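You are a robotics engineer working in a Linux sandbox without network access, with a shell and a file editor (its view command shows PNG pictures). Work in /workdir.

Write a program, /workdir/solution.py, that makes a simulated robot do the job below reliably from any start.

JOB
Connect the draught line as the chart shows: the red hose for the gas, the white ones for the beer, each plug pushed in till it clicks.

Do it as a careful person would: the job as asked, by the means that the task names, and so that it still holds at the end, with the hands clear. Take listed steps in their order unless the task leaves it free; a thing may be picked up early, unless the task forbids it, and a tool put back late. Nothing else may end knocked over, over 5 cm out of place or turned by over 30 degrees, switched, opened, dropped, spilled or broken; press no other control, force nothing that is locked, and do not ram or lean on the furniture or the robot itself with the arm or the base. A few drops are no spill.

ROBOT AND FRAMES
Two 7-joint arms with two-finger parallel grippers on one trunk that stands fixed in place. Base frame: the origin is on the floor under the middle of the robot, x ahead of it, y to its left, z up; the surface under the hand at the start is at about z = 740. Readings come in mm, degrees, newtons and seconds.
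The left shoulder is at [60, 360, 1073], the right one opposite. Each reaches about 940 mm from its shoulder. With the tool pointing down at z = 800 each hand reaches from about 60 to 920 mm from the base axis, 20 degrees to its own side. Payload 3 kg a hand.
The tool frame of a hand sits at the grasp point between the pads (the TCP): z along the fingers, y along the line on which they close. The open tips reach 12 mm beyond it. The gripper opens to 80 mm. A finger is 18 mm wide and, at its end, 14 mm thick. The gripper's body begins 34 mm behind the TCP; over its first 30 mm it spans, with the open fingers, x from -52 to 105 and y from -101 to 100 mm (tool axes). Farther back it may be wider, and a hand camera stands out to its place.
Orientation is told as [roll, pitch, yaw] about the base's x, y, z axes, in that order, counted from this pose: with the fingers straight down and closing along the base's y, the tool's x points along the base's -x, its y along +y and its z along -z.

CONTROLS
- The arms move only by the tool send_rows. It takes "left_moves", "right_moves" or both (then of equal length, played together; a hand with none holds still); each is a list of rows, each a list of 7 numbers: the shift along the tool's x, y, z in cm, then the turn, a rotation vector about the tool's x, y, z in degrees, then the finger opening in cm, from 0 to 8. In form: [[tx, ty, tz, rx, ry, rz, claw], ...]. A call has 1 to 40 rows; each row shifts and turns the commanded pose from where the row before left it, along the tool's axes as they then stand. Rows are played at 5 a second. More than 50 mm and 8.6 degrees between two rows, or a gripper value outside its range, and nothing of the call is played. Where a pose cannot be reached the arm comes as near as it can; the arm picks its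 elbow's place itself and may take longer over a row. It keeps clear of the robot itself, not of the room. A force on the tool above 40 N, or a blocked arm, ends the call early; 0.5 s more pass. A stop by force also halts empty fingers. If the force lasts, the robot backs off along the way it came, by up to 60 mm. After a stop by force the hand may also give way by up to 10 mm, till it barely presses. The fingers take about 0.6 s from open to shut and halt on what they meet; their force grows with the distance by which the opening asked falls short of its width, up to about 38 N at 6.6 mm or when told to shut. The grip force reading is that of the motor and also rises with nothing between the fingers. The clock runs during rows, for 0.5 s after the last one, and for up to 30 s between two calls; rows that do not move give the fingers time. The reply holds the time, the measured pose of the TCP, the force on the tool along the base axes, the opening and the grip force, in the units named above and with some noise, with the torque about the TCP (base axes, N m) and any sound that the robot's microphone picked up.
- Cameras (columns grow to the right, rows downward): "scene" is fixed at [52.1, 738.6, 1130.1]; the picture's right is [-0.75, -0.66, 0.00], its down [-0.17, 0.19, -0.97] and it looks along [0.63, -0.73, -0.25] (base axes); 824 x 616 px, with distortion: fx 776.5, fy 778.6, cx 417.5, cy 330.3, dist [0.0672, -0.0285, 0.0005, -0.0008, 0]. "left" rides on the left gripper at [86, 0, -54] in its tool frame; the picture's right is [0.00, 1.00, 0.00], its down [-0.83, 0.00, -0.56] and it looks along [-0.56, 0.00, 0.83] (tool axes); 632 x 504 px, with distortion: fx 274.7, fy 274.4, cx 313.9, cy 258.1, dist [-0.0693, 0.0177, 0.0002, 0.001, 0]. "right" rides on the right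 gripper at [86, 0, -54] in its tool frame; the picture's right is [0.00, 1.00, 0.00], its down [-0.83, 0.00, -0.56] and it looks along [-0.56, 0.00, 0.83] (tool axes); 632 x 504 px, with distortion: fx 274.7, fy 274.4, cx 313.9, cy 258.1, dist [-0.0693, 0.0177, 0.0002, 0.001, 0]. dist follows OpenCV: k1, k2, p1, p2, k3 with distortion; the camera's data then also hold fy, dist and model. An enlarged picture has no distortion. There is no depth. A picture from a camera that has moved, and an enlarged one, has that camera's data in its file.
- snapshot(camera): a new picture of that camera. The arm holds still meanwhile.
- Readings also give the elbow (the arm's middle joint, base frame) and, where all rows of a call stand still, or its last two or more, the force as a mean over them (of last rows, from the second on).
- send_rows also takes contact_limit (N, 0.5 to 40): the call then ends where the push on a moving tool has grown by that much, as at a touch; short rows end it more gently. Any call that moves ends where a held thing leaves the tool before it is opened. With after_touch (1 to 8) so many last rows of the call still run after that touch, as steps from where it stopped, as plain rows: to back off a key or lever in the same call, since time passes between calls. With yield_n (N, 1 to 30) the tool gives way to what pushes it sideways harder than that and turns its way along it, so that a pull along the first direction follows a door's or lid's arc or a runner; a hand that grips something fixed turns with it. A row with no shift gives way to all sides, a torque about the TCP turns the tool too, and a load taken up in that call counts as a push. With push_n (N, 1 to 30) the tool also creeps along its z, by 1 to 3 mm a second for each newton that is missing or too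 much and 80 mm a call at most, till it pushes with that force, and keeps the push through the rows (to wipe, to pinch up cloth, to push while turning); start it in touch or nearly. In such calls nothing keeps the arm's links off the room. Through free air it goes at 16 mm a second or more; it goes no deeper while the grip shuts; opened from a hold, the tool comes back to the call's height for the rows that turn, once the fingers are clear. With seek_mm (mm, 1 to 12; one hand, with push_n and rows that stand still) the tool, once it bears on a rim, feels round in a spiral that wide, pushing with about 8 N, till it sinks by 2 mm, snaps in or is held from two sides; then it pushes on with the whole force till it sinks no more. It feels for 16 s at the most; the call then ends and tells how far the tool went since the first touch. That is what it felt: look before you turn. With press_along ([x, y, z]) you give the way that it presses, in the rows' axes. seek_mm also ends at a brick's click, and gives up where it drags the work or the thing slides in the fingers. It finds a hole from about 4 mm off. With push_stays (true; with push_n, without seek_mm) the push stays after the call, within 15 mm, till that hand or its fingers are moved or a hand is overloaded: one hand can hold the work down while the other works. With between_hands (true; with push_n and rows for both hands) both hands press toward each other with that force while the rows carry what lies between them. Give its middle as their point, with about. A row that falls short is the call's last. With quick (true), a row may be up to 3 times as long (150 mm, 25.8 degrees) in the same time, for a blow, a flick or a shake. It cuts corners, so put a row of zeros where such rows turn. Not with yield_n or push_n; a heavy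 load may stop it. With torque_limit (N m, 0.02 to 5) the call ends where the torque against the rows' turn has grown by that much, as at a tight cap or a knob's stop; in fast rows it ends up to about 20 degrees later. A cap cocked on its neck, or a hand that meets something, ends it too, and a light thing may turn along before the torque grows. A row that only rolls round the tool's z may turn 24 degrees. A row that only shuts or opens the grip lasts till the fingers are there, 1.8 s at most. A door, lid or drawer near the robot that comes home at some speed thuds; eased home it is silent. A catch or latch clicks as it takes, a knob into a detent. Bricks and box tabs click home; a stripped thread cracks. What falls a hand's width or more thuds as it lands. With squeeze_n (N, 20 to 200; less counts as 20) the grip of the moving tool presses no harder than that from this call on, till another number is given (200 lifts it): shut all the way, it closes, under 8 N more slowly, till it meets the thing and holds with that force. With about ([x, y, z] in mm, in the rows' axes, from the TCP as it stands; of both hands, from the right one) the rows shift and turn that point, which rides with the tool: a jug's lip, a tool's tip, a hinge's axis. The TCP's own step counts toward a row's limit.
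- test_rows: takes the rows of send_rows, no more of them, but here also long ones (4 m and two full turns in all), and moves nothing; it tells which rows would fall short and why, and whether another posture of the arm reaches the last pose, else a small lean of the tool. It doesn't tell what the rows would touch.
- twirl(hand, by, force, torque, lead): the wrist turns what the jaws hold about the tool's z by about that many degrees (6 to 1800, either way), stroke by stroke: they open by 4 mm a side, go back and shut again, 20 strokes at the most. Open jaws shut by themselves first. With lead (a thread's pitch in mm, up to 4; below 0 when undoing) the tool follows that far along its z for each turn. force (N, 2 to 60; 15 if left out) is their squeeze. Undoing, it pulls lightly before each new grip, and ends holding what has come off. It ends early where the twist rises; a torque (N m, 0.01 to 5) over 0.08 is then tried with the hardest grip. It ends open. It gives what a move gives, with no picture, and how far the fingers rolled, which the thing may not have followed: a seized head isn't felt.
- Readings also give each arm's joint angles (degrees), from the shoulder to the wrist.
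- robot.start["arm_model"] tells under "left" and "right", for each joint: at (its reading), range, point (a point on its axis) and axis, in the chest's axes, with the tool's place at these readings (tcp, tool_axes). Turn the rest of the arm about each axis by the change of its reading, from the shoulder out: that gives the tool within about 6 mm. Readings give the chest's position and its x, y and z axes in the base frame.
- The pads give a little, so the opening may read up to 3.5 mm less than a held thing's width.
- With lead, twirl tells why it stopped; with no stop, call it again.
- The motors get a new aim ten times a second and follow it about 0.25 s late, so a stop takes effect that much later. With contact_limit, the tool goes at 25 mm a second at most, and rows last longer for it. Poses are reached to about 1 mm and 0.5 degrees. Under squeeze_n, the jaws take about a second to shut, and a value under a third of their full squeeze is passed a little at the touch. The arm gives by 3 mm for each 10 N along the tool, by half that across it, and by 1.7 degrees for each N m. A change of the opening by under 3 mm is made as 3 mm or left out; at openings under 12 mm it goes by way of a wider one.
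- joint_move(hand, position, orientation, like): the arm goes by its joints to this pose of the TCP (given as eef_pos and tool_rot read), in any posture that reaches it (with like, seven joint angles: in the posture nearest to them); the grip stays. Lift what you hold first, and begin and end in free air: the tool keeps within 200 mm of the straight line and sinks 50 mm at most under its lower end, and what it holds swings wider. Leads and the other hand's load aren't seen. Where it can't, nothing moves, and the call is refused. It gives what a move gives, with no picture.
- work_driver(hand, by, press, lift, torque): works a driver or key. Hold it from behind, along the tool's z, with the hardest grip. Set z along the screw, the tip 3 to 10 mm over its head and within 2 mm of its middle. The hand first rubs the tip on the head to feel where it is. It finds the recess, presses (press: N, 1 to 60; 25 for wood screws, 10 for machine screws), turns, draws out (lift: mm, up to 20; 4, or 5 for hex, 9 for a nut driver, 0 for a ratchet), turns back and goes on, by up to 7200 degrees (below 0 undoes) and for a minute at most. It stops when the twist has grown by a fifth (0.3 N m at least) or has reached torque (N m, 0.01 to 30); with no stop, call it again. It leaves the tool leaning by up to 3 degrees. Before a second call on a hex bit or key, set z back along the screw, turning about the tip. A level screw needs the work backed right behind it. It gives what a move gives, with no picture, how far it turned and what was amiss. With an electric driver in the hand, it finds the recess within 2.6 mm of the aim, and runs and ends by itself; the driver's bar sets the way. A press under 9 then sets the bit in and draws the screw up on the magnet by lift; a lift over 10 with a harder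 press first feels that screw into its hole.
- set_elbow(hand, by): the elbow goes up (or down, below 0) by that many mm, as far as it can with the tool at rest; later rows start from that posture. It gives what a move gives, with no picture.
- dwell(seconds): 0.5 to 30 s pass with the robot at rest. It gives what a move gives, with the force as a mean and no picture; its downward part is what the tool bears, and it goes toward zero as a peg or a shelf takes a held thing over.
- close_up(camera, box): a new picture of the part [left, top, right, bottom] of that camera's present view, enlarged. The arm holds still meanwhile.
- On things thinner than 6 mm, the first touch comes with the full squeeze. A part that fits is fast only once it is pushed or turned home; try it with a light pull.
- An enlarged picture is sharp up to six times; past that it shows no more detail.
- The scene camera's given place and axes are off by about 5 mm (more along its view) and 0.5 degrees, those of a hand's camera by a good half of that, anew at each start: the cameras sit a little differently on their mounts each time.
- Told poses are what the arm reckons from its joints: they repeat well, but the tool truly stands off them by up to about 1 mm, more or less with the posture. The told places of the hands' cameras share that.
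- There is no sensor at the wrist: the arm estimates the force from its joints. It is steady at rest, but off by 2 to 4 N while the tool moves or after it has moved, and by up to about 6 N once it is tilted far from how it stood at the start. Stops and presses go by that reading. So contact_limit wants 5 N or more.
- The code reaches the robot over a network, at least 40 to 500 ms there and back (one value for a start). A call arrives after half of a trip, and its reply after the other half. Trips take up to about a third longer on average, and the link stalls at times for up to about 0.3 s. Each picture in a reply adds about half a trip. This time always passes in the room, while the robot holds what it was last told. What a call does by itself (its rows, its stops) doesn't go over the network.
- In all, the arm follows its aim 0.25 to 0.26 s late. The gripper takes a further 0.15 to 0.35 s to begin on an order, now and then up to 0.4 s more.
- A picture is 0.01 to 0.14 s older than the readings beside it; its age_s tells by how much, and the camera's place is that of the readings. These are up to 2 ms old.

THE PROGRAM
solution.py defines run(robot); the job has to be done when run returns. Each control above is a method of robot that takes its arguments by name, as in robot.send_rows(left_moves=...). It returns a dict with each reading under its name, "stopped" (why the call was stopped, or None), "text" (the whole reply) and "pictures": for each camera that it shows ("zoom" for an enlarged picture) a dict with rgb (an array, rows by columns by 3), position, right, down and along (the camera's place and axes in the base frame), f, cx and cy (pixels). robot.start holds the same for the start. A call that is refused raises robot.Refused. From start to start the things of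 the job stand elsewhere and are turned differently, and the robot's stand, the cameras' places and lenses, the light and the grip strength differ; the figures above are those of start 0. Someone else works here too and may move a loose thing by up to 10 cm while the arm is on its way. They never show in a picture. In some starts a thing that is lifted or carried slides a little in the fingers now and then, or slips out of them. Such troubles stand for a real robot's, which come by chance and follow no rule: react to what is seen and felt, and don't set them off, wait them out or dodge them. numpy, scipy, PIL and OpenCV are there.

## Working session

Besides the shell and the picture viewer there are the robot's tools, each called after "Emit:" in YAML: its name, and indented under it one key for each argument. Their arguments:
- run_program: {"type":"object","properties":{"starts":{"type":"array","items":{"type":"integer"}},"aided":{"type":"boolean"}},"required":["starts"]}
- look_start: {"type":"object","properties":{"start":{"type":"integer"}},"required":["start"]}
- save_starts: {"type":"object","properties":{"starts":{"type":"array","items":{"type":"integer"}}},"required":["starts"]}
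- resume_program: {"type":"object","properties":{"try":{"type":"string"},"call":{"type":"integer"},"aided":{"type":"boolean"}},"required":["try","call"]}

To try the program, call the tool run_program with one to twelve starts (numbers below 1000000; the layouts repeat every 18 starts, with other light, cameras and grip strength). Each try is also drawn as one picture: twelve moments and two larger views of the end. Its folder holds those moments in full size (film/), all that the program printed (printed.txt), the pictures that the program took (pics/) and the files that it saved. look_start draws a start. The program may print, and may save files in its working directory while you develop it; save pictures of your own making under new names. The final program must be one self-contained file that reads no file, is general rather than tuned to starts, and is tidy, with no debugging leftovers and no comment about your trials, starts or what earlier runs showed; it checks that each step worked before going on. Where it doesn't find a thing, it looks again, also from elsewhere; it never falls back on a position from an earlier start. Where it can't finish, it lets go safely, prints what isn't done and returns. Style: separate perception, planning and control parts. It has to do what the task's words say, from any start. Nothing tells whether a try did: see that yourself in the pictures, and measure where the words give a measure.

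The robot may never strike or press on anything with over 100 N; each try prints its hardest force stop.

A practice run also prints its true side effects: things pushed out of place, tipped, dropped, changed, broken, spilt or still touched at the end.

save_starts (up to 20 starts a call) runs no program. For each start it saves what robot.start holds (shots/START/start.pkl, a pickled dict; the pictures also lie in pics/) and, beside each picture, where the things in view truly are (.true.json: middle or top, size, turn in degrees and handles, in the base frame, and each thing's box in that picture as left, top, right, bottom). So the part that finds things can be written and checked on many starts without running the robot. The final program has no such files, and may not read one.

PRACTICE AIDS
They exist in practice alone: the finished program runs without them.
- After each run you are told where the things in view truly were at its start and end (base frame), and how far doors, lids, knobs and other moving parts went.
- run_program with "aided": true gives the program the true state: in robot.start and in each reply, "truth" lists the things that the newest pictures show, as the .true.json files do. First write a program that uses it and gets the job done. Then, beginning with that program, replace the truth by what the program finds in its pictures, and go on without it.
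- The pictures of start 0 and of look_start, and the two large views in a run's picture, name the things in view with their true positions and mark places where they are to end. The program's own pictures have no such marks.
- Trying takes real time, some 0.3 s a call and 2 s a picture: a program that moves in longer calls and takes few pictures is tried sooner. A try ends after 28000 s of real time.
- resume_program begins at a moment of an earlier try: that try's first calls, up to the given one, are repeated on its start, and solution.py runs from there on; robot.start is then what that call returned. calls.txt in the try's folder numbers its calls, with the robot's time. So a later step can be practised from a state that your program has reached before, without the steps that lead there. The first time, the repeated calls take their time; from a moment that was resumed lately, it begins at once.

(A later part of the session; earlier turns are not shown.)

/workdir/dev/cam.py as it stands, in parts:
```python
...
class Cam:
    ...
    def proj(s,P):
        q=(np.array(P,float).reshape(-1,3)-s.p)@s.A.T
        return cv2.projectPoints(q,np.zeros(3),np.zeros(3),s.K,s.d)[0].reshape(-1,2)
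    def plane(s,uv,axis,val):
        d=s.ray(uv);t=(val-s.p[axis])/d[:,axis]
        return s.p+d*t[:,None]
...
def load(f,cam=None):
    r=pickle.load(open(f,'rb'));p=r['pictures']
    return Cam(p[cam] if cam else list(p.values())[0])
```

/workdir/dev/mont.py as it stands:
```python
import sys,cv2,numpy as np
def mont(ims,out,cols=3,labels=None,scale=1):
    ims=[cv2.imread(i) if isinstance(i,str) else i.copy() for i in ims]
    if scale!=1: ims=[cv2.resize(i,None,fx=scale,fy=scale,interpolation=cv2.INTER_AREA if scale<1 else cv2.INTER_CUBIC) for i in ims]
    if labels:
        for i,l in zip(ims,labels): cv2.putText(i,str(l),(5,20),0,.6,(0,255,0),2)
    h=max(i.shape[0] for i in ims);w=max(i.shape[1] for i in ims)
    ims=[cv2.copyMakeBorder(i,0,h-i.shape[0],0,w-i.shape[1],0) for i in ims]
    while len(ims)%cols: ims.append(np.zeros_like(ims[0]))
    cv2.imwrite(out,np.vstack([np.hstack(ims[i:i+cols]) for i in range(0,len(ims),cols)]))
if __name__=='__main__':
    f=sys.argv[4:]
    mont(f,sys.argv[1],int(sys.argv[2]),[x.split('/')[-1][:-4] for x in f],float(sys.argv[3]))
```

View /workdir/view/m.png

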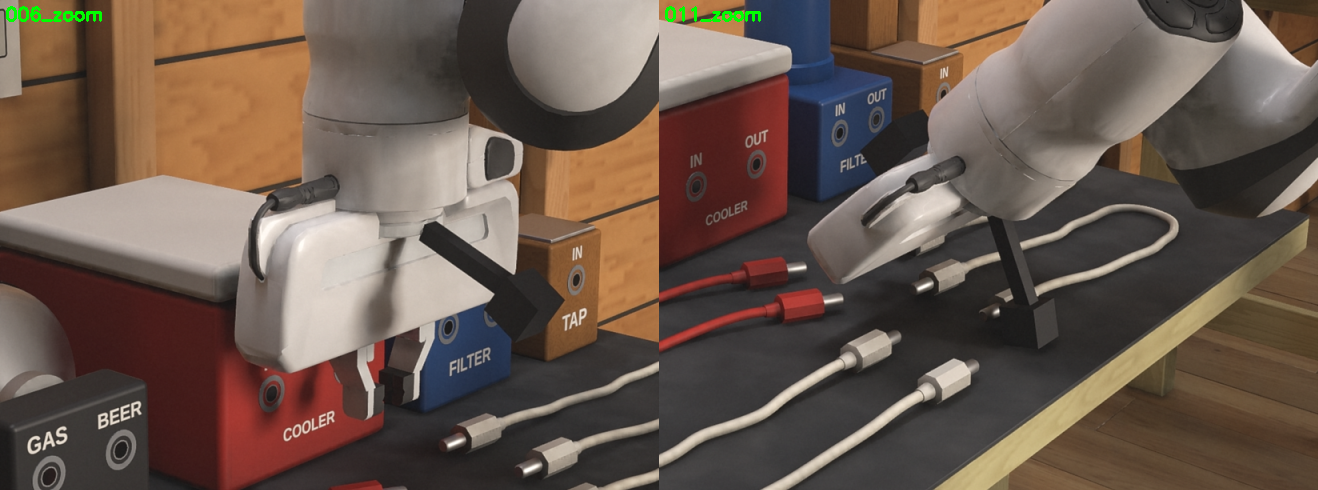

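```bash
cd /workdir; cat > dev/base.py <<'EOF'
import numpy as np, cv2, pickle
from scipy.spatial.transform import Rotation as Rot
np.set_printoptions(precision=1,suppress=True)
R0=np.diag([-1.,1,-1])
def rot_of(rpy): return Rot.from_euler('xyz',rpy,degrees=True).as_matrix()@R0
def rpy_of(R): return Rot.from_matrix(R@R0.T).as_euler('xyz',degrees=True)
def grip_rot(yaw,tilt,roll=0): return Rot.from_euler('ZXY',[yaw,roll,-tilt],degrees=True).as_matrix()@R0
class Arm:
    def __init__(s,robot,side,shared):
        s.robot=robot;s.side=side;s.sh=shared;s.claw=shared['last'][side+'_grip_width']/10
        s.claw=min(8.0,s.claw) if s.claw>3 else 0
        s.cp=s.p;s.cR=s.R
    @property
    def p(s): return np.array(s.sh['last'][s.side+'_eef_pos'],float)
    @property
    def R(s): return rot_of(s.sh['last'][s.side+'_tool_rot'])
    def rows(s,p,R,step=40,turn=8,claw=None):
        p0=s.cp; Ra=s.cR
        rv=Rot.from_matrix(Ra.T@R).as_rotvec()
        n=int(max(1,np.ceil(np.linalg.norm(p-p0)/step),np.ceil(np.degrees(np.linalg.norm(rv))/turn)))
        out=[];Rc=Ra
        for i in range(n):
            out.append([*(Rc.T@(p-p0)/n/10),*np.degrees(rv/n),s.claw if claw is None else claw])
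            Rc=Rc@Rot.from_rotvec(rv/n).as_matrix()
        return [[float(v) for v in r] for r in out]
    def send(s,rows,**k):
        r=s.robot.send_rows(**{s.side+'_moves':rows},**k)
        s.sh['last']=r; s.claw=rows[-1][6]
        for w in rows:
            s.cp=s.cp+s.cR@np.array(w[:3])*10; s.cR=s.cR@Rot.from_rotvec(np.radians(w[3:6])).as_matrix()
        if r['stopped'] or np.linalg.norm(s.cp-s.p)>3 or 'push_n' in k: s.cp=s.p;s.cR=s.R
        extra=[l for l in r['text'].split('\n') if not l.startswith(('t:','left_','right_','chest','left joints','right joints'))]
        print(s.side,s.p,r[s.side+'_tool_rot'],'F',r[s.side+'_force'],'w',r[s.side+'_grip_width'],'t',r['t'],extra)
        return r
    def go(s,p,rpy,claw=None,step=40,turn=8,**k):
        R=rot_of(rpy) if np.ndim(rpy)==1 else rpy
        rows=s.rows(np.array(p,float),R,claw=claw,step=step,turn=turn)
        for i in range(0,len(rows),40): r=s.send(rows[i:i+40],**k)
        return r
    def grip(s,w,n=1,**k): return s.send([[0,0,0,0,0,0,w]]*n,**k)
def keep(name,r):
    pickle.dump(r,open(name+'.pkl','wb'))
def plugs(r): return [(t['centre'],t['yaw'],t['tilt']) for t in r['truth'] if t['name']=='hose plug']
EOF
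cat > dev/e4.py <<'EOF'
def run(robot):
    sh={'last':robot.start}
    L=Arm(robot,'left',sh);Rr=Arm(robot,'right',sh)
    def scene(): 
        r=robot.close_up(camera='scene',box=[130,280,650,616])
    r=Rr.go([400,-450,1100],[0,0,0])
    yaw=-112;th=25
    d=np.array([np.cos(np.radians(yaw)),np.sin(np.radians(yaw)),0])
    g=np.array([573,66,755.5])-8*d
    R=grip_rot(yaw,th)
    L.go(g+[0,0,200],R,claw=4)
    L.go(g+[0,0,40],R)
    robot.snapshot(camera='left')
    L.go(g,R,step=15)
    L.grip(0)
    robot.snapshot(camera='left');scene()
    L.go(g+[0,0,70],R,step=20)
    robot.snapshot(camera='left');scene()
    L.go([580,200,830],grip_rot(-50,th))
    scene()
    S=np.array([690,295,795.])
    R2=grip_rot(0,th,20)
    tip=R.T@(np.array([573,66,748.3])+30*d-g)
    print('tip',tip)
    L.go(S-R2@tip-[60,0,0],R2)
    robot.snapshot(camera='left');scene()
    L.go(S-R2@tip-[5,0,0],R2,step=15)
    robot.snapshot(camera='left');robot.close_up(camera='scene',box=[170,400,330,520])
    L.send([[0,0,0,0,0,0,0]]*5,push_n=25,seek_mm=5,press_along=[float(v) for v in R2.T@[1,0,0]])
    robot.snapshot(camera='left');robot.close_up(camera='scene',box=[170,400,330,520])
    L.grip(3)
    L.go(L.cp-R2[:,2]*50,R2,step=15)
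    L.go(L.cp+[-50,0,100],grip_rot(0,0))
    r=robot.snapshot(camera='left');scene();print(plugs(r))
EOF
cat dev/base.py dev/e4.py > solution.py
```

```text
(no output)
```

Emit:
run_program:
  starts: [0]
  aided: true

```text
start 0: the program ran to its end; ended at 33 s after 27 calls; force stops 0; side effects: none; picture: runs/005_start0/film.png
truly, at the start (base frame, mm): red hose middle [642.0, 176.0, 744.0]; hose plug middle [573.0, 66.0, 748.0], turned -22.0 degrees; hose plug middle [622.0, 40.0, 748.0], turned -19.0 degrees; white hose middle [482.0, 223.0, 744.0]; hose plug middle [448.0, 93.0, 748.0], turned 1.0 degrees; hose plug middle [504.0, 90.0, 748.0], turned 1.0 degrees; white hose middle [599.0, -208.0, 744.0]; hose plug middle [579.0, -75.0, 748.0], turned 0.0 degrees; hose plug middle [635.0, -79.0, 748.0], turned 0.0 degrees; white hose middle [491.0, -154.0, 744.0]; hose plug middle [476.0, -20.0, 748.0], turned -2.0 degrees; hose plug middle [532.0, -26.0, 748.0], turned -2.0 degrees; notched divider middle [515.0, 395.0, 780.0], turned 0.0 degrees; stubby bottle middle [647.0, 407.0, 824.0], turned -15.0 degrees; thumb nut middle [462.0, 480.0, 747.0], turned -90.0 degrees; locking peg middle [517.0, 496.0, 749.0], turned -90.0 degrees
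truly, at the end (base frame, mm): red hose middle [558.0, 299.0, 758.0]; hose plug middle [679.0, 300.0, 792.0], turned -88.0 degrees; hose plug middle [662.0, 220.0, 748.0], turned 37.0 degrees; white hose middle [482.0, 223.0, 744.0]; hose plug middle [448.0, 93.0, 748.0], turned 1.0 degrees; hose plug middle [504.0, 90.0, 748.0], turned 2.0 degrees; white hose middle [599.0, -208.0, 744.0]; hose plug middle [579.0, -75.0, 748.0], turned 0.0 degrees; hose plug middle [635.0, -79.0, 748.0], turned 0.0 degrees; white hose middle [491.0, -154.0, 744.0]; hose plug middle [476.0, -20.0, 748.0], turned -2.0 degrees; hose plug middle [532.0, -26.0, 748.0], turned -2.0 degrees; stubby bottle middle [647.0, 407.0, 824.0], turned -15.0 degrees; stubby bottle middle [733.0, 407.0, 824.0], turned -65.0 degrees; notched divider middle [515.0, 395.0, 780.0], turned 0.0 degrees; stubby bottle middle [647.0, 493.0, 824.0], turned -40.0 degrees
right [ 400.  -449.9 1099.6] [0.0, 0.0, 0.1] F [-1.9, 0.1, 0.2] w 80.1 t 3.2 []
left [576.3  73.3 955.2] [-0.1, -25.1, -112.2] F [0.1, 0.5, 1.6] w 39.9 t 6.8 []
left [576.8  73.6 795.9] [-0.1, -25.2, -112.0] F [0.3, -1.4, 1.0] w 39.9 t 8.4 []
left [576.5  72.8 756. ] [-0.1, -25.2, -112.0] F [-0.2, -1.3, 1.7] w 39.9 t 9.7 []
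left [576.5  72.9 755.8] [-0.1, -25.2, -112.0] F [-0.1, -1.4, 1.6] w 15.9 t 10.9 []
left [575.5  73.  825.6] [-0.1, -25.2, -112.0] F [0.3, -1.1, 0.7] w 15.9 t 12.7 []
left [579.8 199.8 830. ] [0.0, -25.2, -50.1] F [-0.3, -0.8, -0.1] w 15.9 t 15.3 []
tip [-31.4  -0.   22.6]
left [591.5 292.1 802.6] [21.6, -23.5, -9.2] F [-0.1, -0.9, -0.3] w 15.9 t 17.5 []
left [646.3 292.2 801.6] [21.6, -23.5, -9.1] F [-0.1, -0.8, 0.2] w 15.9 t 19.2 []
left [671.3 297.4 799.3] [21.9, -22.4, -8.2] F [-1.7, -0.4, -0.8] w 15.9 t 29.1 ['the left tool went since the first touch: [16.1, 5.2, -2.8]', 'heard: snap', 'stopped in row 5 (left hand): it sank and bears again, or is held from two sides; the commanded pose is now the measured one']
left [671.5 297.1 798.5] [21.9, -22.4, -8.2] F [0.0, -0.7, -0.4] w 29.7 t 30.4 []
left [651.2 282.2 841.5] [21.8, -23.4, -9.1] F [1.3, -0.7, -1.6] w 29.7 t 31.8 []
left [641.7 282.5 857.7] [17.8, -19.9, -6.7] F [0.0, 0.3, -0.7] w 29.7 t 32.8 ['left hand out of reach, approached as far as the arm can: row 1 (row 1: joint 5, 6 at its end (1 is at the shoulder); short by 10.0 mm and 3.0 degrees)']
[([679.0, 300.0, 792.0], -88.0, 89), ([662.0, 220.0, 748.0], 37.0, 90), ([448.0, 93.0, 748.0], 1.0, 90), ([504.0, 90.0, 748.0], 2.0, 90), ([579.0, -75.0, 748.0], 0.0, 90), ([635.0, -79.0, 748.0], 0.0, 90), ([476.0, -20.0, 748.0], -2.0, 90), ([532.0, -26.0, 748.0], -2.0, 90)]
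```

```bash
cd /workdir; python3 dev/mont.py view/m.png 4 .6 $(ls runs/005_start0/pics/*.png | grep -v 000_)
```

```text
(no output)
```

View /workdir/view/m.png

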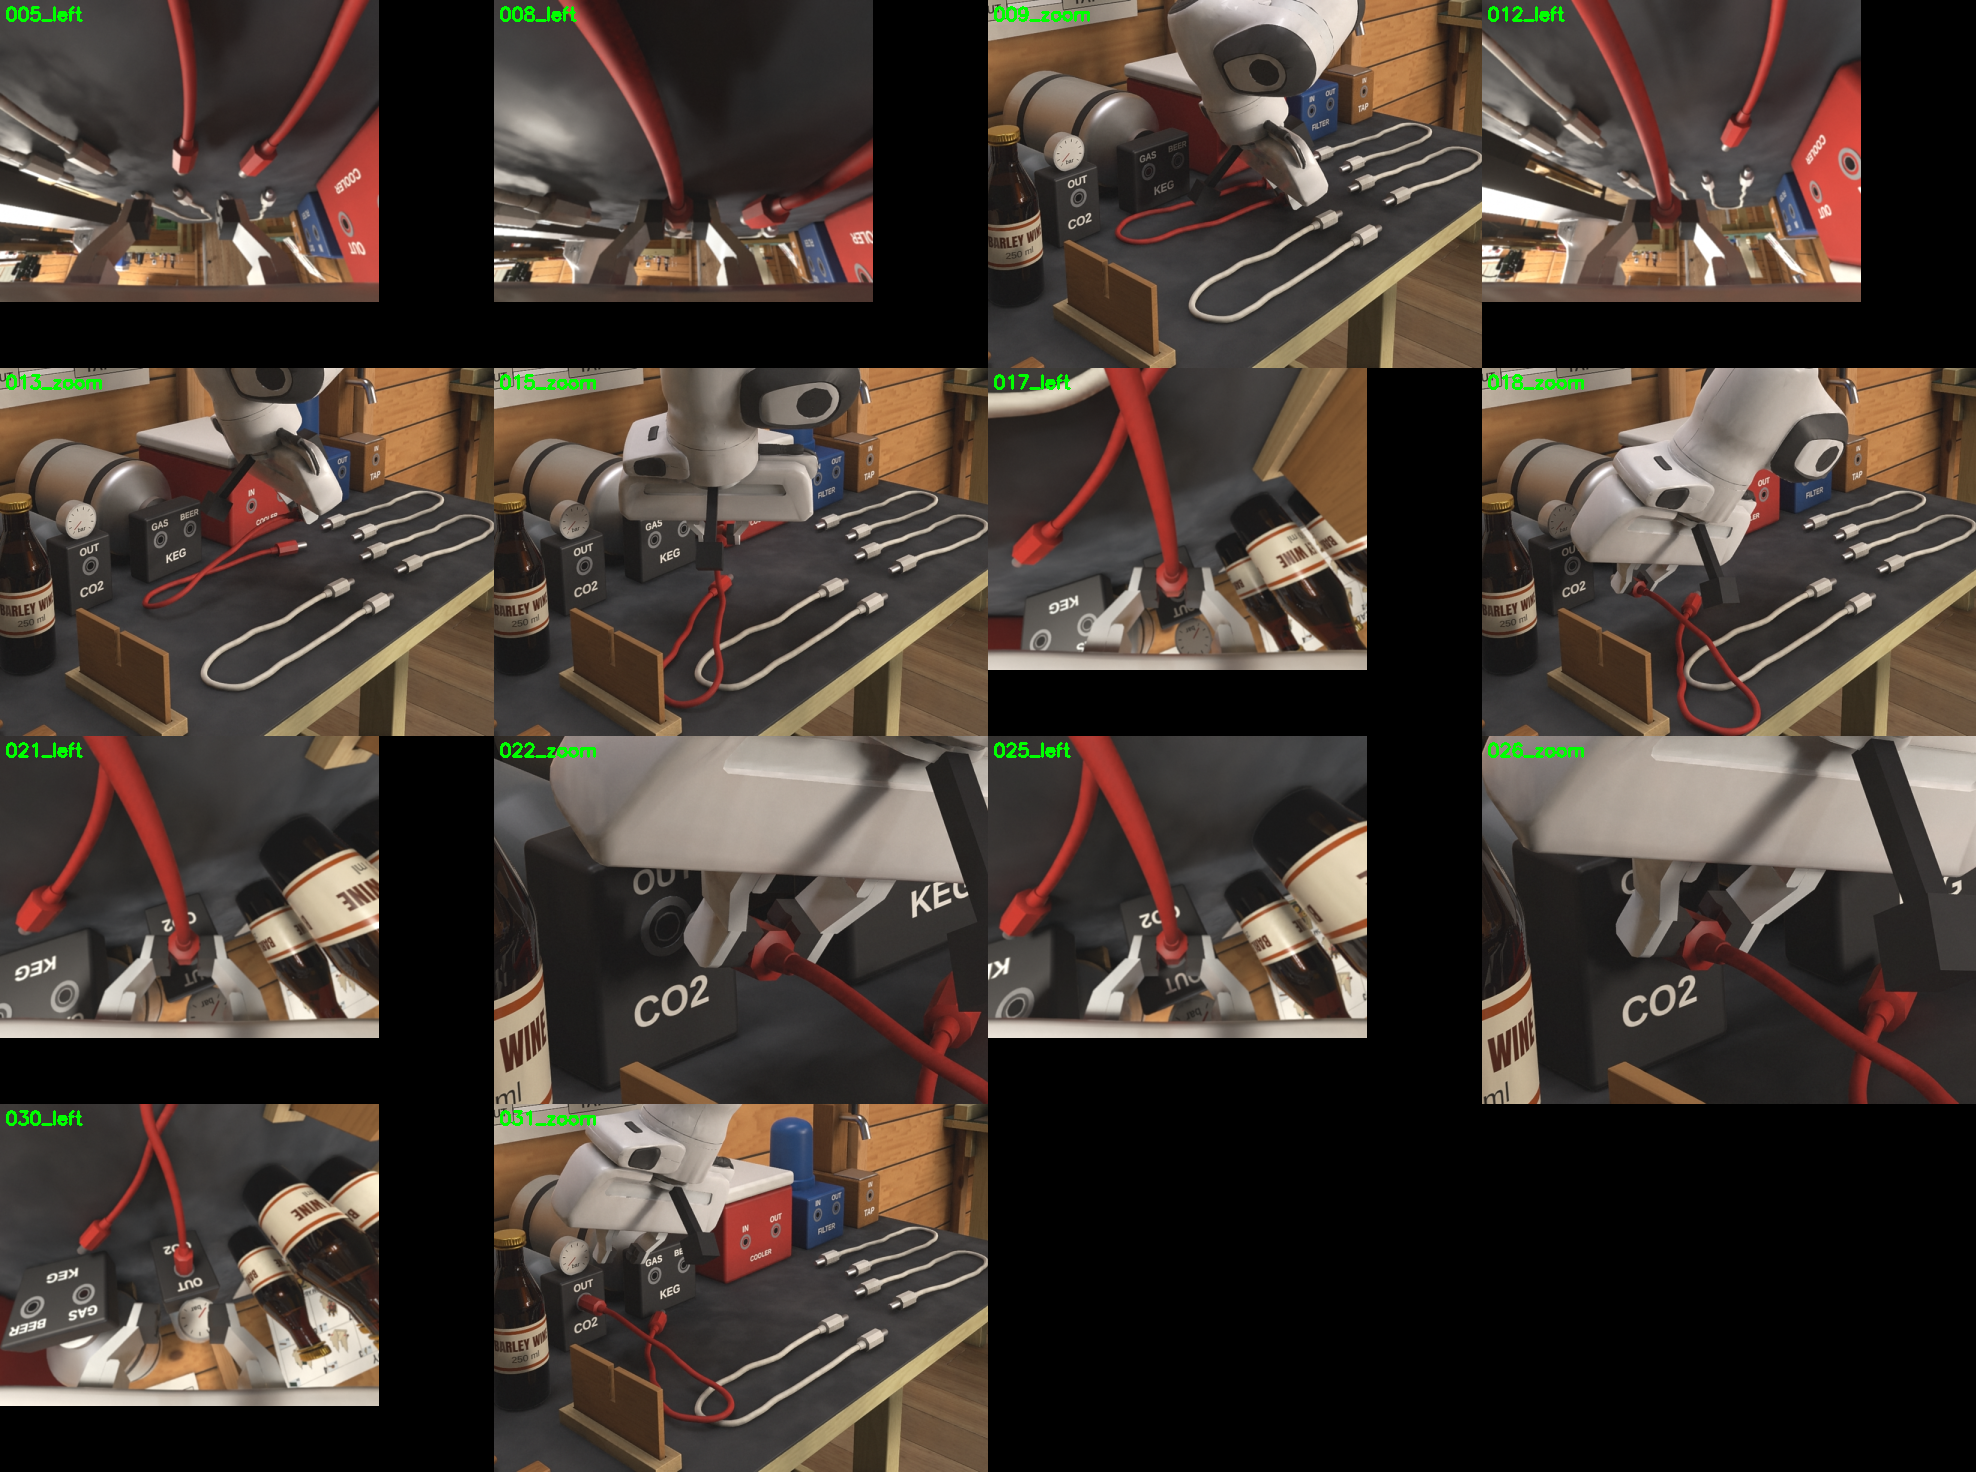

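```bash
cd /workdir; cat > dev/e5.py <<'EOF'
def run(robot):
    sh={'last':robot.start}
    L=Arm(robot,'left',sh);Rr=Arm(robot,'right',sh)
    def scene(): 
        r=robot.close_up(camera='scene',box=[190,280,710,616]);print(plugs(r));return r
    def unit(yaw): return np.array([np.cos(np.radians(yaw)),np.sin(np.radians(yaw)),0])
    def do(A,c,yaw,th,back,sy,via=()):
        d=unit(yaw);c=np.array([*c,748.]);g=c-back*d;g[2]=756
        R=grip_rot(yaw,th)
        A.go(g+[0,0,150],R,claw=3.6)
        A.go(g,R,step=15)
        A.grip(0)
        A.go(g+[0,0,50],R,step=20)
        tip=R.T@(c+30*d-g)
        for p,y in via:
            A.go(p,grip_rot(y,th),step=20);scene()
        S=np.array([694,sy,792.]);R2=grip_rot(0,th)
        A.go(S-R2@tip-[60,0,0],R2,step=20);scene()
        A.go(S-R2@tip-[4,0,0],R2,step=15)
        A.send([[0,0,0,0,0,0,0]]*5,push_n=25,seek_mm=5,press_along=[float(v) for v in R2.T@[1,0,0]])
        A.grip(3)
        A.go(A.cp-R2[:,2]*50,R2,step=15)
        A.go(A.cp+[-80,0,150],R2)
        scene()
    L.go([450,450,1100],[0,0,0])
    do(Rr,(579,-75),90,25,8,-175,[([560,-100,806],45)])
    do(Rr,(532,-26),88,31,11,-28,[([532,60,806],88),([560,60,806],45)])
    Rr.go([450,-450,1100],[0,0,0])
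    do(L,(504,90),-89,25,8,150,[([504,0,806],-89),([560,0,806],-45)])
    L.go([560,100,1000],[0,20,0])
    robot.snapshot(camera='left')
    L.go([500,150,1000],[0,0,-90])
    Rr.go([500,-250,1050],rot_of([0,-56,90]))
    r=robot.close_up(camera='right',box=[210,180,420,330]);keep('front',r)
EOF
cat dev/base.py dev/e5.py > solution.py
```

```text
(no output)
```

Emit:
run_program:
  starts: [0]
  aided: true

```text
start 0: the program ran to its end; ended at 86 s after 53 calls; force stops 1, the hardest at 40 N; side effects: none; picture: runs/006_start0/film.png
truly, at the start (base frame, mm): red hose middle [642.0, 176.0, 744.0]; hose plug middle [573.0, 66.0, 748.0], turned -22.0 degrees; hose plug middle [622.0, 40.0, 748.0], turned -19.0 degrees; white hose middle [482.0, 223.0, 744.0]; hose plug middle [448.0, 93.0, 748.0], turned 1.0 degrees; hose plug middle [504.0, 90.0, 748.0], turned 1.0 degrees; white hose middle [599.0, -208.0, 744.0]; hose plug middle [579.0, -75.0, 748.0], turned 0.0 degrees; hose plug middle [635.0, -79.0, 748.0], turned 0.0 degrees; white hose middle [491.0, -154.0, 744.0]; hose plug middle [476.0, -20.0, 748.0], turned -2.0 degrees; hose plug middle [532.0, -26.0, 748.0], turned -2.0 degrees; notched divider middle [515.0, 395.0, 780.0], turned 0.0 degrees; stubby bottle middle [647.0, 407.0, 824.0], turned -15.0 degrees; thumb nut middle [462.0, 480.0, 747.0], turned -90.0 degrees; locking peg middle [517.0, 496.0, 749.0], turned -90.0 degrees
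truly, at the end (base frame, mm): red hose middle [642.0, 176.0, 744.0]; hose plug middle [573.0, 66.0, 748.0], turned -22.0 degrees; hose plug middle [622.0, 40.0, 748.0], turned -19.0 degrees; white hose middle [468.0, 123.0, 731.0]; hose plug middle [679.0, 151.0, 792.0], turned -84.0 degrees; white hose middle [556.0, -194.0, 757.0]; hose plug middle [679.0, -174.0, 792.0], turned -109.0 degrees; hose plug middle [655.0, -116.0, 748.0], turned 126.0 degrees; white hose middle [517.0, -63.0, 757.0]; hose plug middle [455.0, 83.0, 749.0], turned 6.0 degrees; hose plug middle [678.0, -27.0, 792.0], turned 53.0 degrees; notched divider middle [515.0, 395.0, 780.0], turned 0.0 degrees; stubby bottle middle [647.0, 407.0, 824.0], turned -15.0 degrees; stubby bottle middle [733.0, 407.0, 824.0], turned -65.0 degrees; mini keg middle [840.0, 175.0, 805.0], turned 0.0 degrees; thumb nut middle [462.0, 480.0, 747.0], turned -90.0 degrees
0, 40.0, 748.0], -19.0, 90), ([403.0, 18.0, 748.0], 157.0, 90), ([504.0, -8.0, 798.0], 179.0, 90), ([679.0, -174.0, 792.0], -109.0, 90), ([655.0, -116.0, 748.0], 126.0, 90), ([455.0, 83.0, 749.0], 6.0, 90), ([678.0, -27.0, 792.0], 53.0, 90)]
left [559.7  -0.3 806.2] [-0.2, -25.0, -45.0] F [-0.3, -0.3, 0.7] w 15.9 t 63.6 ['stops so far: 1, the hardest at 40 N']
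[([573.0, 66.0, 748.0], -22.0, 90), ([622.0, 40.0, 748.0], -19.0, 90), ([394.0, 74.0, 480.0], -106.0, 4), ([565.0, -6.0, 798.0], -111.0, 90), ([679.0, -174.0, 792.0], -109.0, 90), ([655.0, -116.0, 748.0], 126.0, 90), ([455.0, 83.0, 749.0], 6.0, 90), ([678.0, -27.0, 792.0], 53.0, 90)]
left [595.7 150.1 800.2] [0.3, -25.1, -0.4] F [0.4, -0.6, -0.7] w 15.9 t 66.0 ['stops so far: 1, the hardest at 40 N']
[([573.0, 66.0, 748.0], -22.0, 90), ([622.0, 40.0, 748.0], -19.0, 90), ([511.0, 132.0, 527.0], -41.0, 26), ([604.0, 150.0, 793.0], -94.0, 90), ([679.0, -174.0, 792.0], -109.0, 90), ([655.0, -116.0, 748.0], 126.0, 90), ([455.0, 83.0, 749.0], 6.0, 90), ([678.0, -27.0, 792.0], 53.0, 90)]
left [651.3 149.7 799.7] [0.2, -25.1, -0.2] F [-0.7, 0.0, -0.9] w 15.9 t 67.6 ['stops so far: 1, the hardest at 40 N']
left [671.9 150.7 799.8] [0.1, -23.8, 0.5] F [-2.8, -0.5, 0.3] w 15.9 t 72.8 ['the left tool went since the first touch: [16.0, 1.5, 0.3]', 'heard: snap', 'stops so far: 1, the hardest at 40 N', 'stopped in row 5 (left hand): it sank and bears again, or is held from two sides; the commanded pose is now the measured one']
left [671.9 150.7 799.9] [0.0, -23.8, 0.5] F [0.0, -0.5, 0.0] w 29.7 t 74.0 ['stops so far: 1, the hardest at 40 N']
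left [651.5 151.4 844.2] [-0.1, -24.6, 0.0] F [-0.1, -0.1, -1.5] w 29.7 t 75.4 ['stops so far: 1, the hardest at 40 N']
left [571.9 151.5 995.3] [-0.2, -24.6, 0.1] F [-0.1, -0.3, -1.5] w 29.7 t 77.0 ['stops so far: 1, the hardest at 40 N']
[([573.0, 66.0, 748.0], -22.0, 90), ([622.0, 40.0, 748.0], -19.0, 90), ([364.0, 78.0, 557.0], -96.0, 8), ([679.0, 151.0, 792.0], -84.0, 90), ([679.0, -174.0, 792.0], -109.0, 90), ([655.0, -116.0, 748.0], 126.0, 90), ([455.0, 83.0, 749.0], 6.0, 90), ([678.0, -27.0, 792.0], 53.0, 90)]
left [ 560.3  100.4 1000.1] [-0.2, 20.1, 0.0] F [0.6, -0.9, 1.0] w 29.7 t 79.0 ['stops so far: 1, the hardest at 40 N']
left [ 500.5  150.4 1000.8] [0.0, -0.1, -90.1] F [0.6, -1.5, 0.6] w 29.7 t 82.2 ['stops so far: 1, the hardest at 40 N']
right [ 500.  -250.4 1049.7] [-0.5, -55.7, 90.7] F [1.1, -0.8, 1.0] w 29.7 t 85.4 ['stops so far: 1, the hardest at 40 N']
```

```bash
cd /workdir; D=$(ls -d runs/* | tail -1); python3 dev/mont.py view/m.png 4 .6 $(ls $D/pics/*.png | grep -v 000_); cut -c1-330 $D/printed.txt | grep -n -E "snap|stopped|reach|^\[" 
```

```text
7:[([573.0, 66.0, 748.0], -22.0, 90), ([622.0, 40.0, 748.0], -19.0, 90), ([448.0, 93.0, 748.0], 1.0, 90), ([504.0, 90.0, 748.0], 1.0, 90), ([565.0, -94.0, 799.0], -45.0, 90), ([617.0, -101.0, 748.0], 66.0, 90), ([476.0, -20.0, 748.0], -2.0, 90), ([532.0, -26.0, 748.0], -2.0, 90)]
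9:[([573.0, 66.0, 748.0], -22.0, 90), ([622.0, 40.0, 748.0], -19.0, 90), ([448.0, 93.0, 748.0], 1.0, 90), ([504.0, 90.0, 748.0], 1.0, 90), ([604.0, -175.0, 793.0], -86.0, 90), ([602.0, -119.0, 748.0], -23.0, 90), ([476.0, -20.0, 748.0], -2.0, 90), ([532.0, -26.0, 748.0], -1.0, 90)]
11:right [ 671.5 -173.8  799.4] [-0.2, -24.0, 0.1] F [0.3, -2.5, -0.5] w 15.9 t 20.4 ['the right tool went since the first touch: [11.7, 0.2, 0.4]', 'heard: snap', 'stopped in row 5 (right hand): it sank and bears again, or is held from two sides; the commanded pose is now the measured one']
15:[([573.0, 66.0, 748.0], -22.0, 90), ([622.0, 40.0, 748.0], -19.0, 90), ([448.0, 93.0, 748.0], 1.0, 90), ([504.0, 90.0, 748.0], 1.0, 90), ([679.0, -174.0, 792.0], -111.0, 89), ([653.0, -116.0, 749.0], 138.0, 90), ([476.0, -20.0, 748.0], -2.0, 90), ([532.0, -26.0, 748.0], -1.0, 90)]
21:[([573.0, 66.0, 748.0], -22.0, 90), ([622.0, 40.0, 748.0], -19.0, 90), ([448.0, 93.0, 748.0], 5.0, 90), ([504.0, 90.0, 748.0], 1.0, 90), ([679.0, -174.0, 792.0], -109.0, 90), ([655.0, -116.0, 748.0], 126.0, 90), ([458.0, 55.0, 749.0], 5.0, 90), ([532.0, 71.0, 799.0], 105.0, 91)]
23:[([573.0, 66.0, 748.0], -22.0, 90), ([622.0, 40.0, 748.0], -19.0, 90), ([449.0, 93.0, 748.0], 161.0, 90), ([504.0, 90.0, 748.0], 1.0, 90), ([679.0, -174.0, 792.0], -109.0, 90), ([655.0, -116.0, 748.0], 126.0, 90), ([456.0, 56.0, 749.0], -1.0, 90), ([568.0, 68.0, 799.0], 65.0, 91)]
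25:[([573.0, 66.0, 748.0], -22.0, 90), ([622.0, 40.0, 748.0], -19.0, 90), ([449.0, 93.0, 748.0], 4.0, 90), ([504.0, 90.0, 748.0], 1.0, 90), ([679.0, -174.0, 792.0], -109.0, 90), ([655.0, -116.0, 748.0], 126.0, 90), ([454.0, 55.0, 749.0], -9.0, 90), ([604.0, -27.0, 793.0], 9.0, 91)]
27:right [667.6 -26.3 798.8] [0.3, -30.9, 0.0] F [-3.2, -1.6, 0.1] w 15.9 t 44.3 ['the right tool went since the first touch: [10.3, 0.1, 0.0]', 'stops so far: 1, the hardest at 40 N', 'stopped in row 5 (right hand): the force on the tool passed its limit at 40 N (the readings are from after the stop); the commanded pose is now the
31:[([573.0, 66.0, 748.0], -22.0, 90), ([622.0, 40.0, 748.0], -19.0, 90), ([448.0, 93.0, 748.0], -1.0, 90), ([504.0, 90.0, 748.0], 1.0, 90), ([679.0, -174.0, 792.0], -109.0, 90), ([655.0, -116.0, 748.0], 126.0, 90), ([456.0, 56.0, 749.0], 1.0, 90), ([678.0, -27.0, 792.0], 55.0, 90)]
38:[([573.0, 66.0, 748.0], -22.0, 90), ([622.0, 40.0, 748.0], -19.0, 90), ([403.0, 18.0, 748.0], 157.0, 90), ([504.0, -8.0, 798.0], 179.0, 90), ([679.0, -174.0, 792.0], -109.0, 90), ([655.0, -116.0, 748.0], 126.0, 90), ([455.0, 83.0, 749.0], 6.0, 90), ([678.0, -27.0, 792.0], 53.0, 90)]
40:[([573.0, 66.0, 748.0], -22.0, 90), ([622.0, 40.0, 748.0], -19.0, 90), ([394.0, 74.0, 480.0], -106.0, 4), ([565.0, -6.0, 798.0], -111.0, 90), ([679.0, -174.0, 792.0], -109.0, 90), ([655.0, -116.0, 748.0], 126.0, 90), ([455.0, 83.0, 749.0], 6.0, 90), ([678.0, -27.0, 792.0], 53.0, 90)]
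42:[([573.0, 66.0, 748.0], -22.0, 90), ([622.0, 40.0, 748.0], -19.0, 90), ([511.0, 132.0, 527.0], -41.0, 26), ([604.0, 150.0, 793.0], -94.0, 90), ([679.0, -174.0, 792.0], -109.0, 90), ([655.0, -116.0, 748.0], 126.0, 90), ([455.0, 83.0, 749.0], 6.0, 90), ([678.0, -27.0, 792.0], 53.0, 90)]
44:left [671.9 150.7 799.8] [0.1, -23.8, 0.5] F [-2.8, -0.5, 0.3] w 15.9 t 72.8 ['the left tool went since the first touch: [16.0, 1.5, 0.3]', 'heard: snap', 'stops so far: 1, the hardest at 40 N', 'stopped in row 5 (left hand): it sank and bears again, or is held from two sides; the commanded pose is now the measured one']
48:[([573.0, 66.0, 748.0], -22.0, 90), ([622.0, 40.0, 748.0], -19.0, 90), ([364.0, 78.0, 557.0], -96.0, 8), ([679.0, 151.0, 792.0], -84.0, 90), ([679.0, -174.0, 792.0], -109.0, 90), ([655.0, -116.0, 748.0], 126.0, 90), ([455.0, 83.0, 749.0], 6.0, 90), ([678.0, -27.0, 792.0], 53.0, 90)]
```

View /workdir/view/m.png

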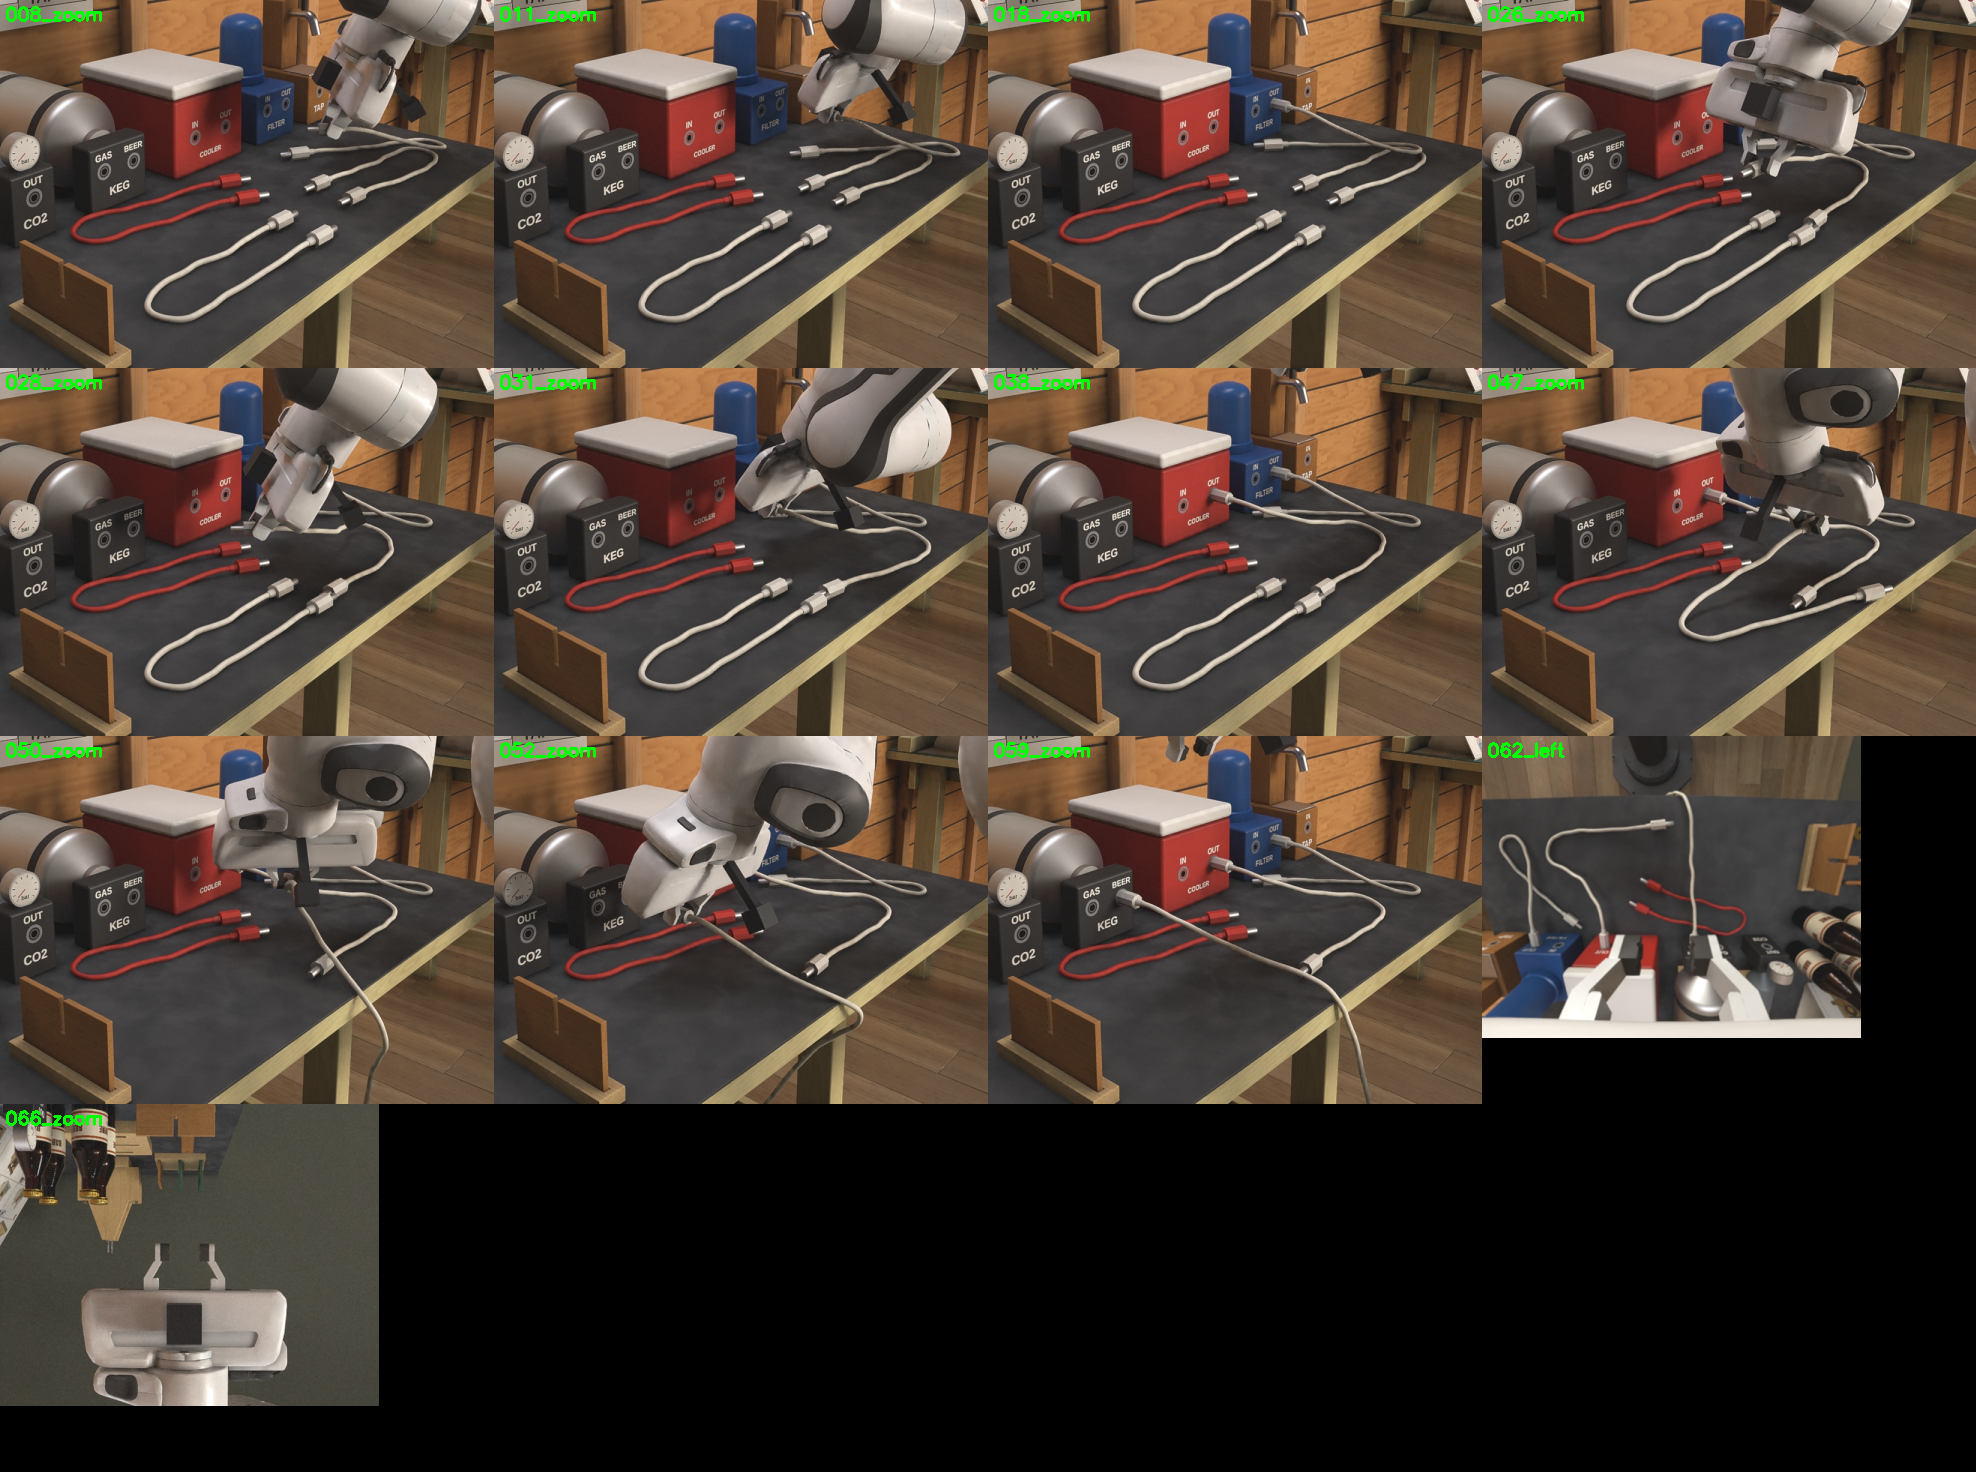

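```bash
cd /workdir; cat > dev/t4.py <<'EOF'
import sys,json;sys.path.insert(0,'dev')
from cam import *
SH={0:(0,0),1:(-50,-50),2:(0,50),3:(50,50),4:(0,-50),5:(100,100),6:(-50,50),7:(50,100),8:(50,-50),9:(100,0),10:(100,50),11:(100,-50),12:(50,50),13:(100,-50),14:(100,100),15:(100,50),16:(100,0),17:(-50,0)}
def rough(c):
    im=cv2.GaussianBlur(c.rgb,(0,0),1.2).astype(float)+4
    m=((im[...,2]>1.45*im[...,0])&(im[...,2]>1.1*im[...,1])).astype(np.uint8)
    m=cv2.morphologyEx(m,cv2.MORPH_OPEN,np.ones((5,5)))
    n,l,st,_=cv2.connectedComponentsWithStats(m)
    if n<2: return None
    k=1+st[1:,4].argmax()
    v,u=np.nonzero(l==k);P=c.plane(np.c_[u,v],2,740)
    x=np.percentile(P[:,0],1);near=P[P[:,0]<x+25]
    return x,np.median(near[:,1]),st[k,4]
if __name__=='__main__':
  for s in range(18):
    d=pickle.load(open(f'shots/{s}/start.pkl','rb'))
    c=Cam(d['pictures']['right']);r=rough(c);dx,dy=SH[s]
    def col(P):
        u,v=c.proj(np.array(P)+[dx,dy,0])[0].astype(int)
        if not(3<u<628 and 3<v<500): return None
        return np.median(c.rgb[v-2:v+3,u-2:u+3].reshape(-1,3),0).astype(int)
    print(s,np.round(np.array(r)-[dx,dy,0]),'blue',col([694,-150,780]),'red',col([694,5,780]),'wood',col([694,-270,775]),'mat',col([670,-220,740]),'lid',col([720,-30,873]))
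EOF
python3 dev/t4.py
```

```text
0 [ 700. -152. 6644.] blue [42 64 99] red [175  53  46] wood [144 100  61] mat [64 66 66] lid [220 216 212]
1 [ 702. -137. 9199.] blue [51 60 81] red [116  43  37] wood [74 60 51] mat [64 61 59] lid [225 221 214]
2 [ 696. -142. 7616.] blue [35 50 76] red [102  36  30] wood [80 61 50] mat [86 80 73] lid [250 237 215]
3 [ 695. -146. 5374.] blue [47 64 94] red [166  48  40] wood [102  75  56] mat [77 76 73] lid [254 241 228]
4 [ 698. -137. 6449.] blue [38 55 89] red [102  34  31] wood [84 66 53] mat [60 61 64] lid [193 190 189]
5 [ 698. -140. 7111.] blue [47 66 95] red [138  47  40] wood [121  90  66] mat [100 101  97] lid [255 255 255]
6 [  694.  -155. 10708.] blue [42 57 83] red [95 37 35] wood [79 71 65] mat [77 80 80] lid [255 255 255]
7 [ 698. -173. 4166.] blue [45 67 99] red [148  47  39] wood [113  83  57] mat [94 89 81] lid [255 255 255]
8 [ 705. -181. 5348.] blue [37 52 75] red [108  35  30] wood [94 64 39] mat [68 65 59] lid [229 216 193]
9 [ 701. -148. 7226.] blue [39 55 79] red [97 32 27] wood [92 71 60] mat [71 66 60] lid [219 203 183]
10 [ 699. -167. 5570.] blue [42 59 86] red [112  38  33] wood [88 66 49] mat [76 73 68] lid [240 231 210]
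11 [ 704. -182. 3848.] blue [40 53 77] red [103  35  31] wood [90 66 50] mat [96 90 85] lid [50 43 38]
12 [ 695. -141. 7622.] blue [32 44 68] red [91 36 32] wood [56 50 44] mat [77 73 74] lid [235 232 228]
13 [ 697. -157. 6499.] blue [40 58 85] red [111  36  31] wood [95 74 60] mat [77 75 70] lid [51 45 41]
14 [ 701. -148. 6434.] blue [41 56 83] red [124  43  37] wood [98 70 50] mat [85 81 76] lid [254 245 231]
15 [ 698. -147. 4927.] blue [41 58 86] red [114  36  31] wood [103  74  63] mat [84 78 71] lid [152 143 133]
16 [ 703. -178. 4418.] blue [47 61 87] red [117  40  33] wood [96 67 56] mat [97 87 79] lid [255 255 246]
17 [ 699. -132. 9403.] blue [51 65 89] red [128  49  39] wood [113  89  70] mat [89 85 76] lid [255 250 232]
```

```bash
cd /workdir; sed -i "s/print(s.side,s.p,r\[s.side+'_tool_rot'\],'F'/print(s.side,s.p,r[s.side+'_tool_rot'],'J',[int(a) for a in r[s.side+'_joint angles']],'F'/" dev/base.py
cat > dev/e6.py <<'EOF'
def rough(c):
    im=cv2.GaussianBlur(c.rgb,(0,0),1.2).astype(float)+4
    m=((im[...,2]>1.35*im[...,0])&(im[...,2]>1.1*im[...,1])).astype(np.uint8)
    m=cv2.morphologyEx(m,cv2.MORPH_OPEN,np.ones((5,5)))
    n,l,st,_=cv2.connectedComponentsWithStats(m)
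    k=1+st[1:,4].argmax()
    v,u=np.nonzero(l==k);P=c.plane(np.c_[u,v],2,740)
    x=np.percentile(P[:,0],1);near=P[P[:,0]<x+25]
    return x,np.median(near[:,1])
def run(robot):
    sh={'last':robot.start}
    L=Arm(robot,'left',sh);Rr=Arm(robot,'right',sh)
    data={'start':{k:v for k,v in robot.start.items() if k!='pictures'},'views':[]}
    def snap(A,tag,box=None):
        r=robot.snapshot(camera=A.side) if box is None else robot.close_up(camera=A.side,box=[int(b) for b in box])
        pic=list(r['pictures'].values())[0]
        data['views'].append(dict(tag=tag,side=A.side,pic=pic,p=A.p,R=A.R,truth=r.get('truth'),q=sh['last'][A.side+'_joint angles']))
        return r,Cam(pic)
    L.go([380,450,1100],[0,0,0]);Rr.go([450,-150,1080],[0,0,0])
    r,c=snap(Rr,'rough');fx,fy=rough(c);print(fx,fy)
    def aim(A,target,dist,yaw,tilt,roll):
        R=grip_rot(yaw,tilt,roll)
        along=R@np.array([-0.45,0,0.893])
        p=np.array(target)-dist*along-R@np.array([86,0,-54])
        A.go(p,R)
    for A,y0,s in ((Rr,fy,1),(L,fy+340,-1)):
        t=lambda dy:[fx,y0+s*dy,790]
        for tgt,dist,yaw,tilt,roll in ((t(-30),270,0,10,0),(t(-20),270,-35*s,12,0),(t(60),260,0,25,0),(t(80),300,40*s,10,0),(t(100),300,0,-5,20*s),(t(20),300,0,-5,-20*s)):
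            aim(A,tgt,dist,yaw,tilt,roll);snap(A,'cal')
        if A is Rr: A.go([380,-450,1100],[0,0,0])
    yc=fy+165
    A=L if yc>20 else Rr
    if A is Rr: L.go([380,450,1100],[0,0,0])
    R=grip_rot(0,-8)
    A.go(np.array([fx-225,yc,1160])-R@np.array([86,0,-54]),R)
    r,c=snap(A,'survey');tr=r['truth']
    for ya,yb in ((-400,-110),(-145,145),(110,400)):
      for xa,xb in ((-360,0),):
        uv=c.proj([[fx+x,yc+y,745] for x in (xa,xb) for y in (ya,yb)])
        box=[max(0,uv[:,0].min()),max(0,uv[:,1].min()),min(632,uv[:,0].max()),min(504,uv[:,1].max())];print(box)
        snap(A,'tile',box)
    pl=[t for t in tr if t['name']=='hose plug']
    for i,A,B in ((0,L,Rr),(6,Rr,L)):
        B.go([380,450*(1 if B is L else -1),1100],[0,0,0])
        c0=np.array(pl[min(i,len(pl)-1)]['centre']);yaw=-90 if A is L else 90
        for h,tilt in ((130,0),(140,28)):
            R=grip_rot(yaw,tilt)
            A.go(c0+[0,0,h],R)
            c=Cam(dict(rgb=None,position=A.p+A.R@[86,0,-54],right=A.R@[0,1,0],down=A.R@[-.8257,0,-.5643],along=A.R@[-.5643,0,.8257],f=274.7,cx=313.9,cy=258.1))
            u,v=c.proj(c0)[0];v=max(v,70)
            snap(A,'plug',[u-88,v-70,u+88,v+70])
    pickle.dump(data,open('data.pkl','wb'))
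EOF
cat dev/base.py dev/cam.py dev/e6.py > solution.py
```

```text
(no output)
```

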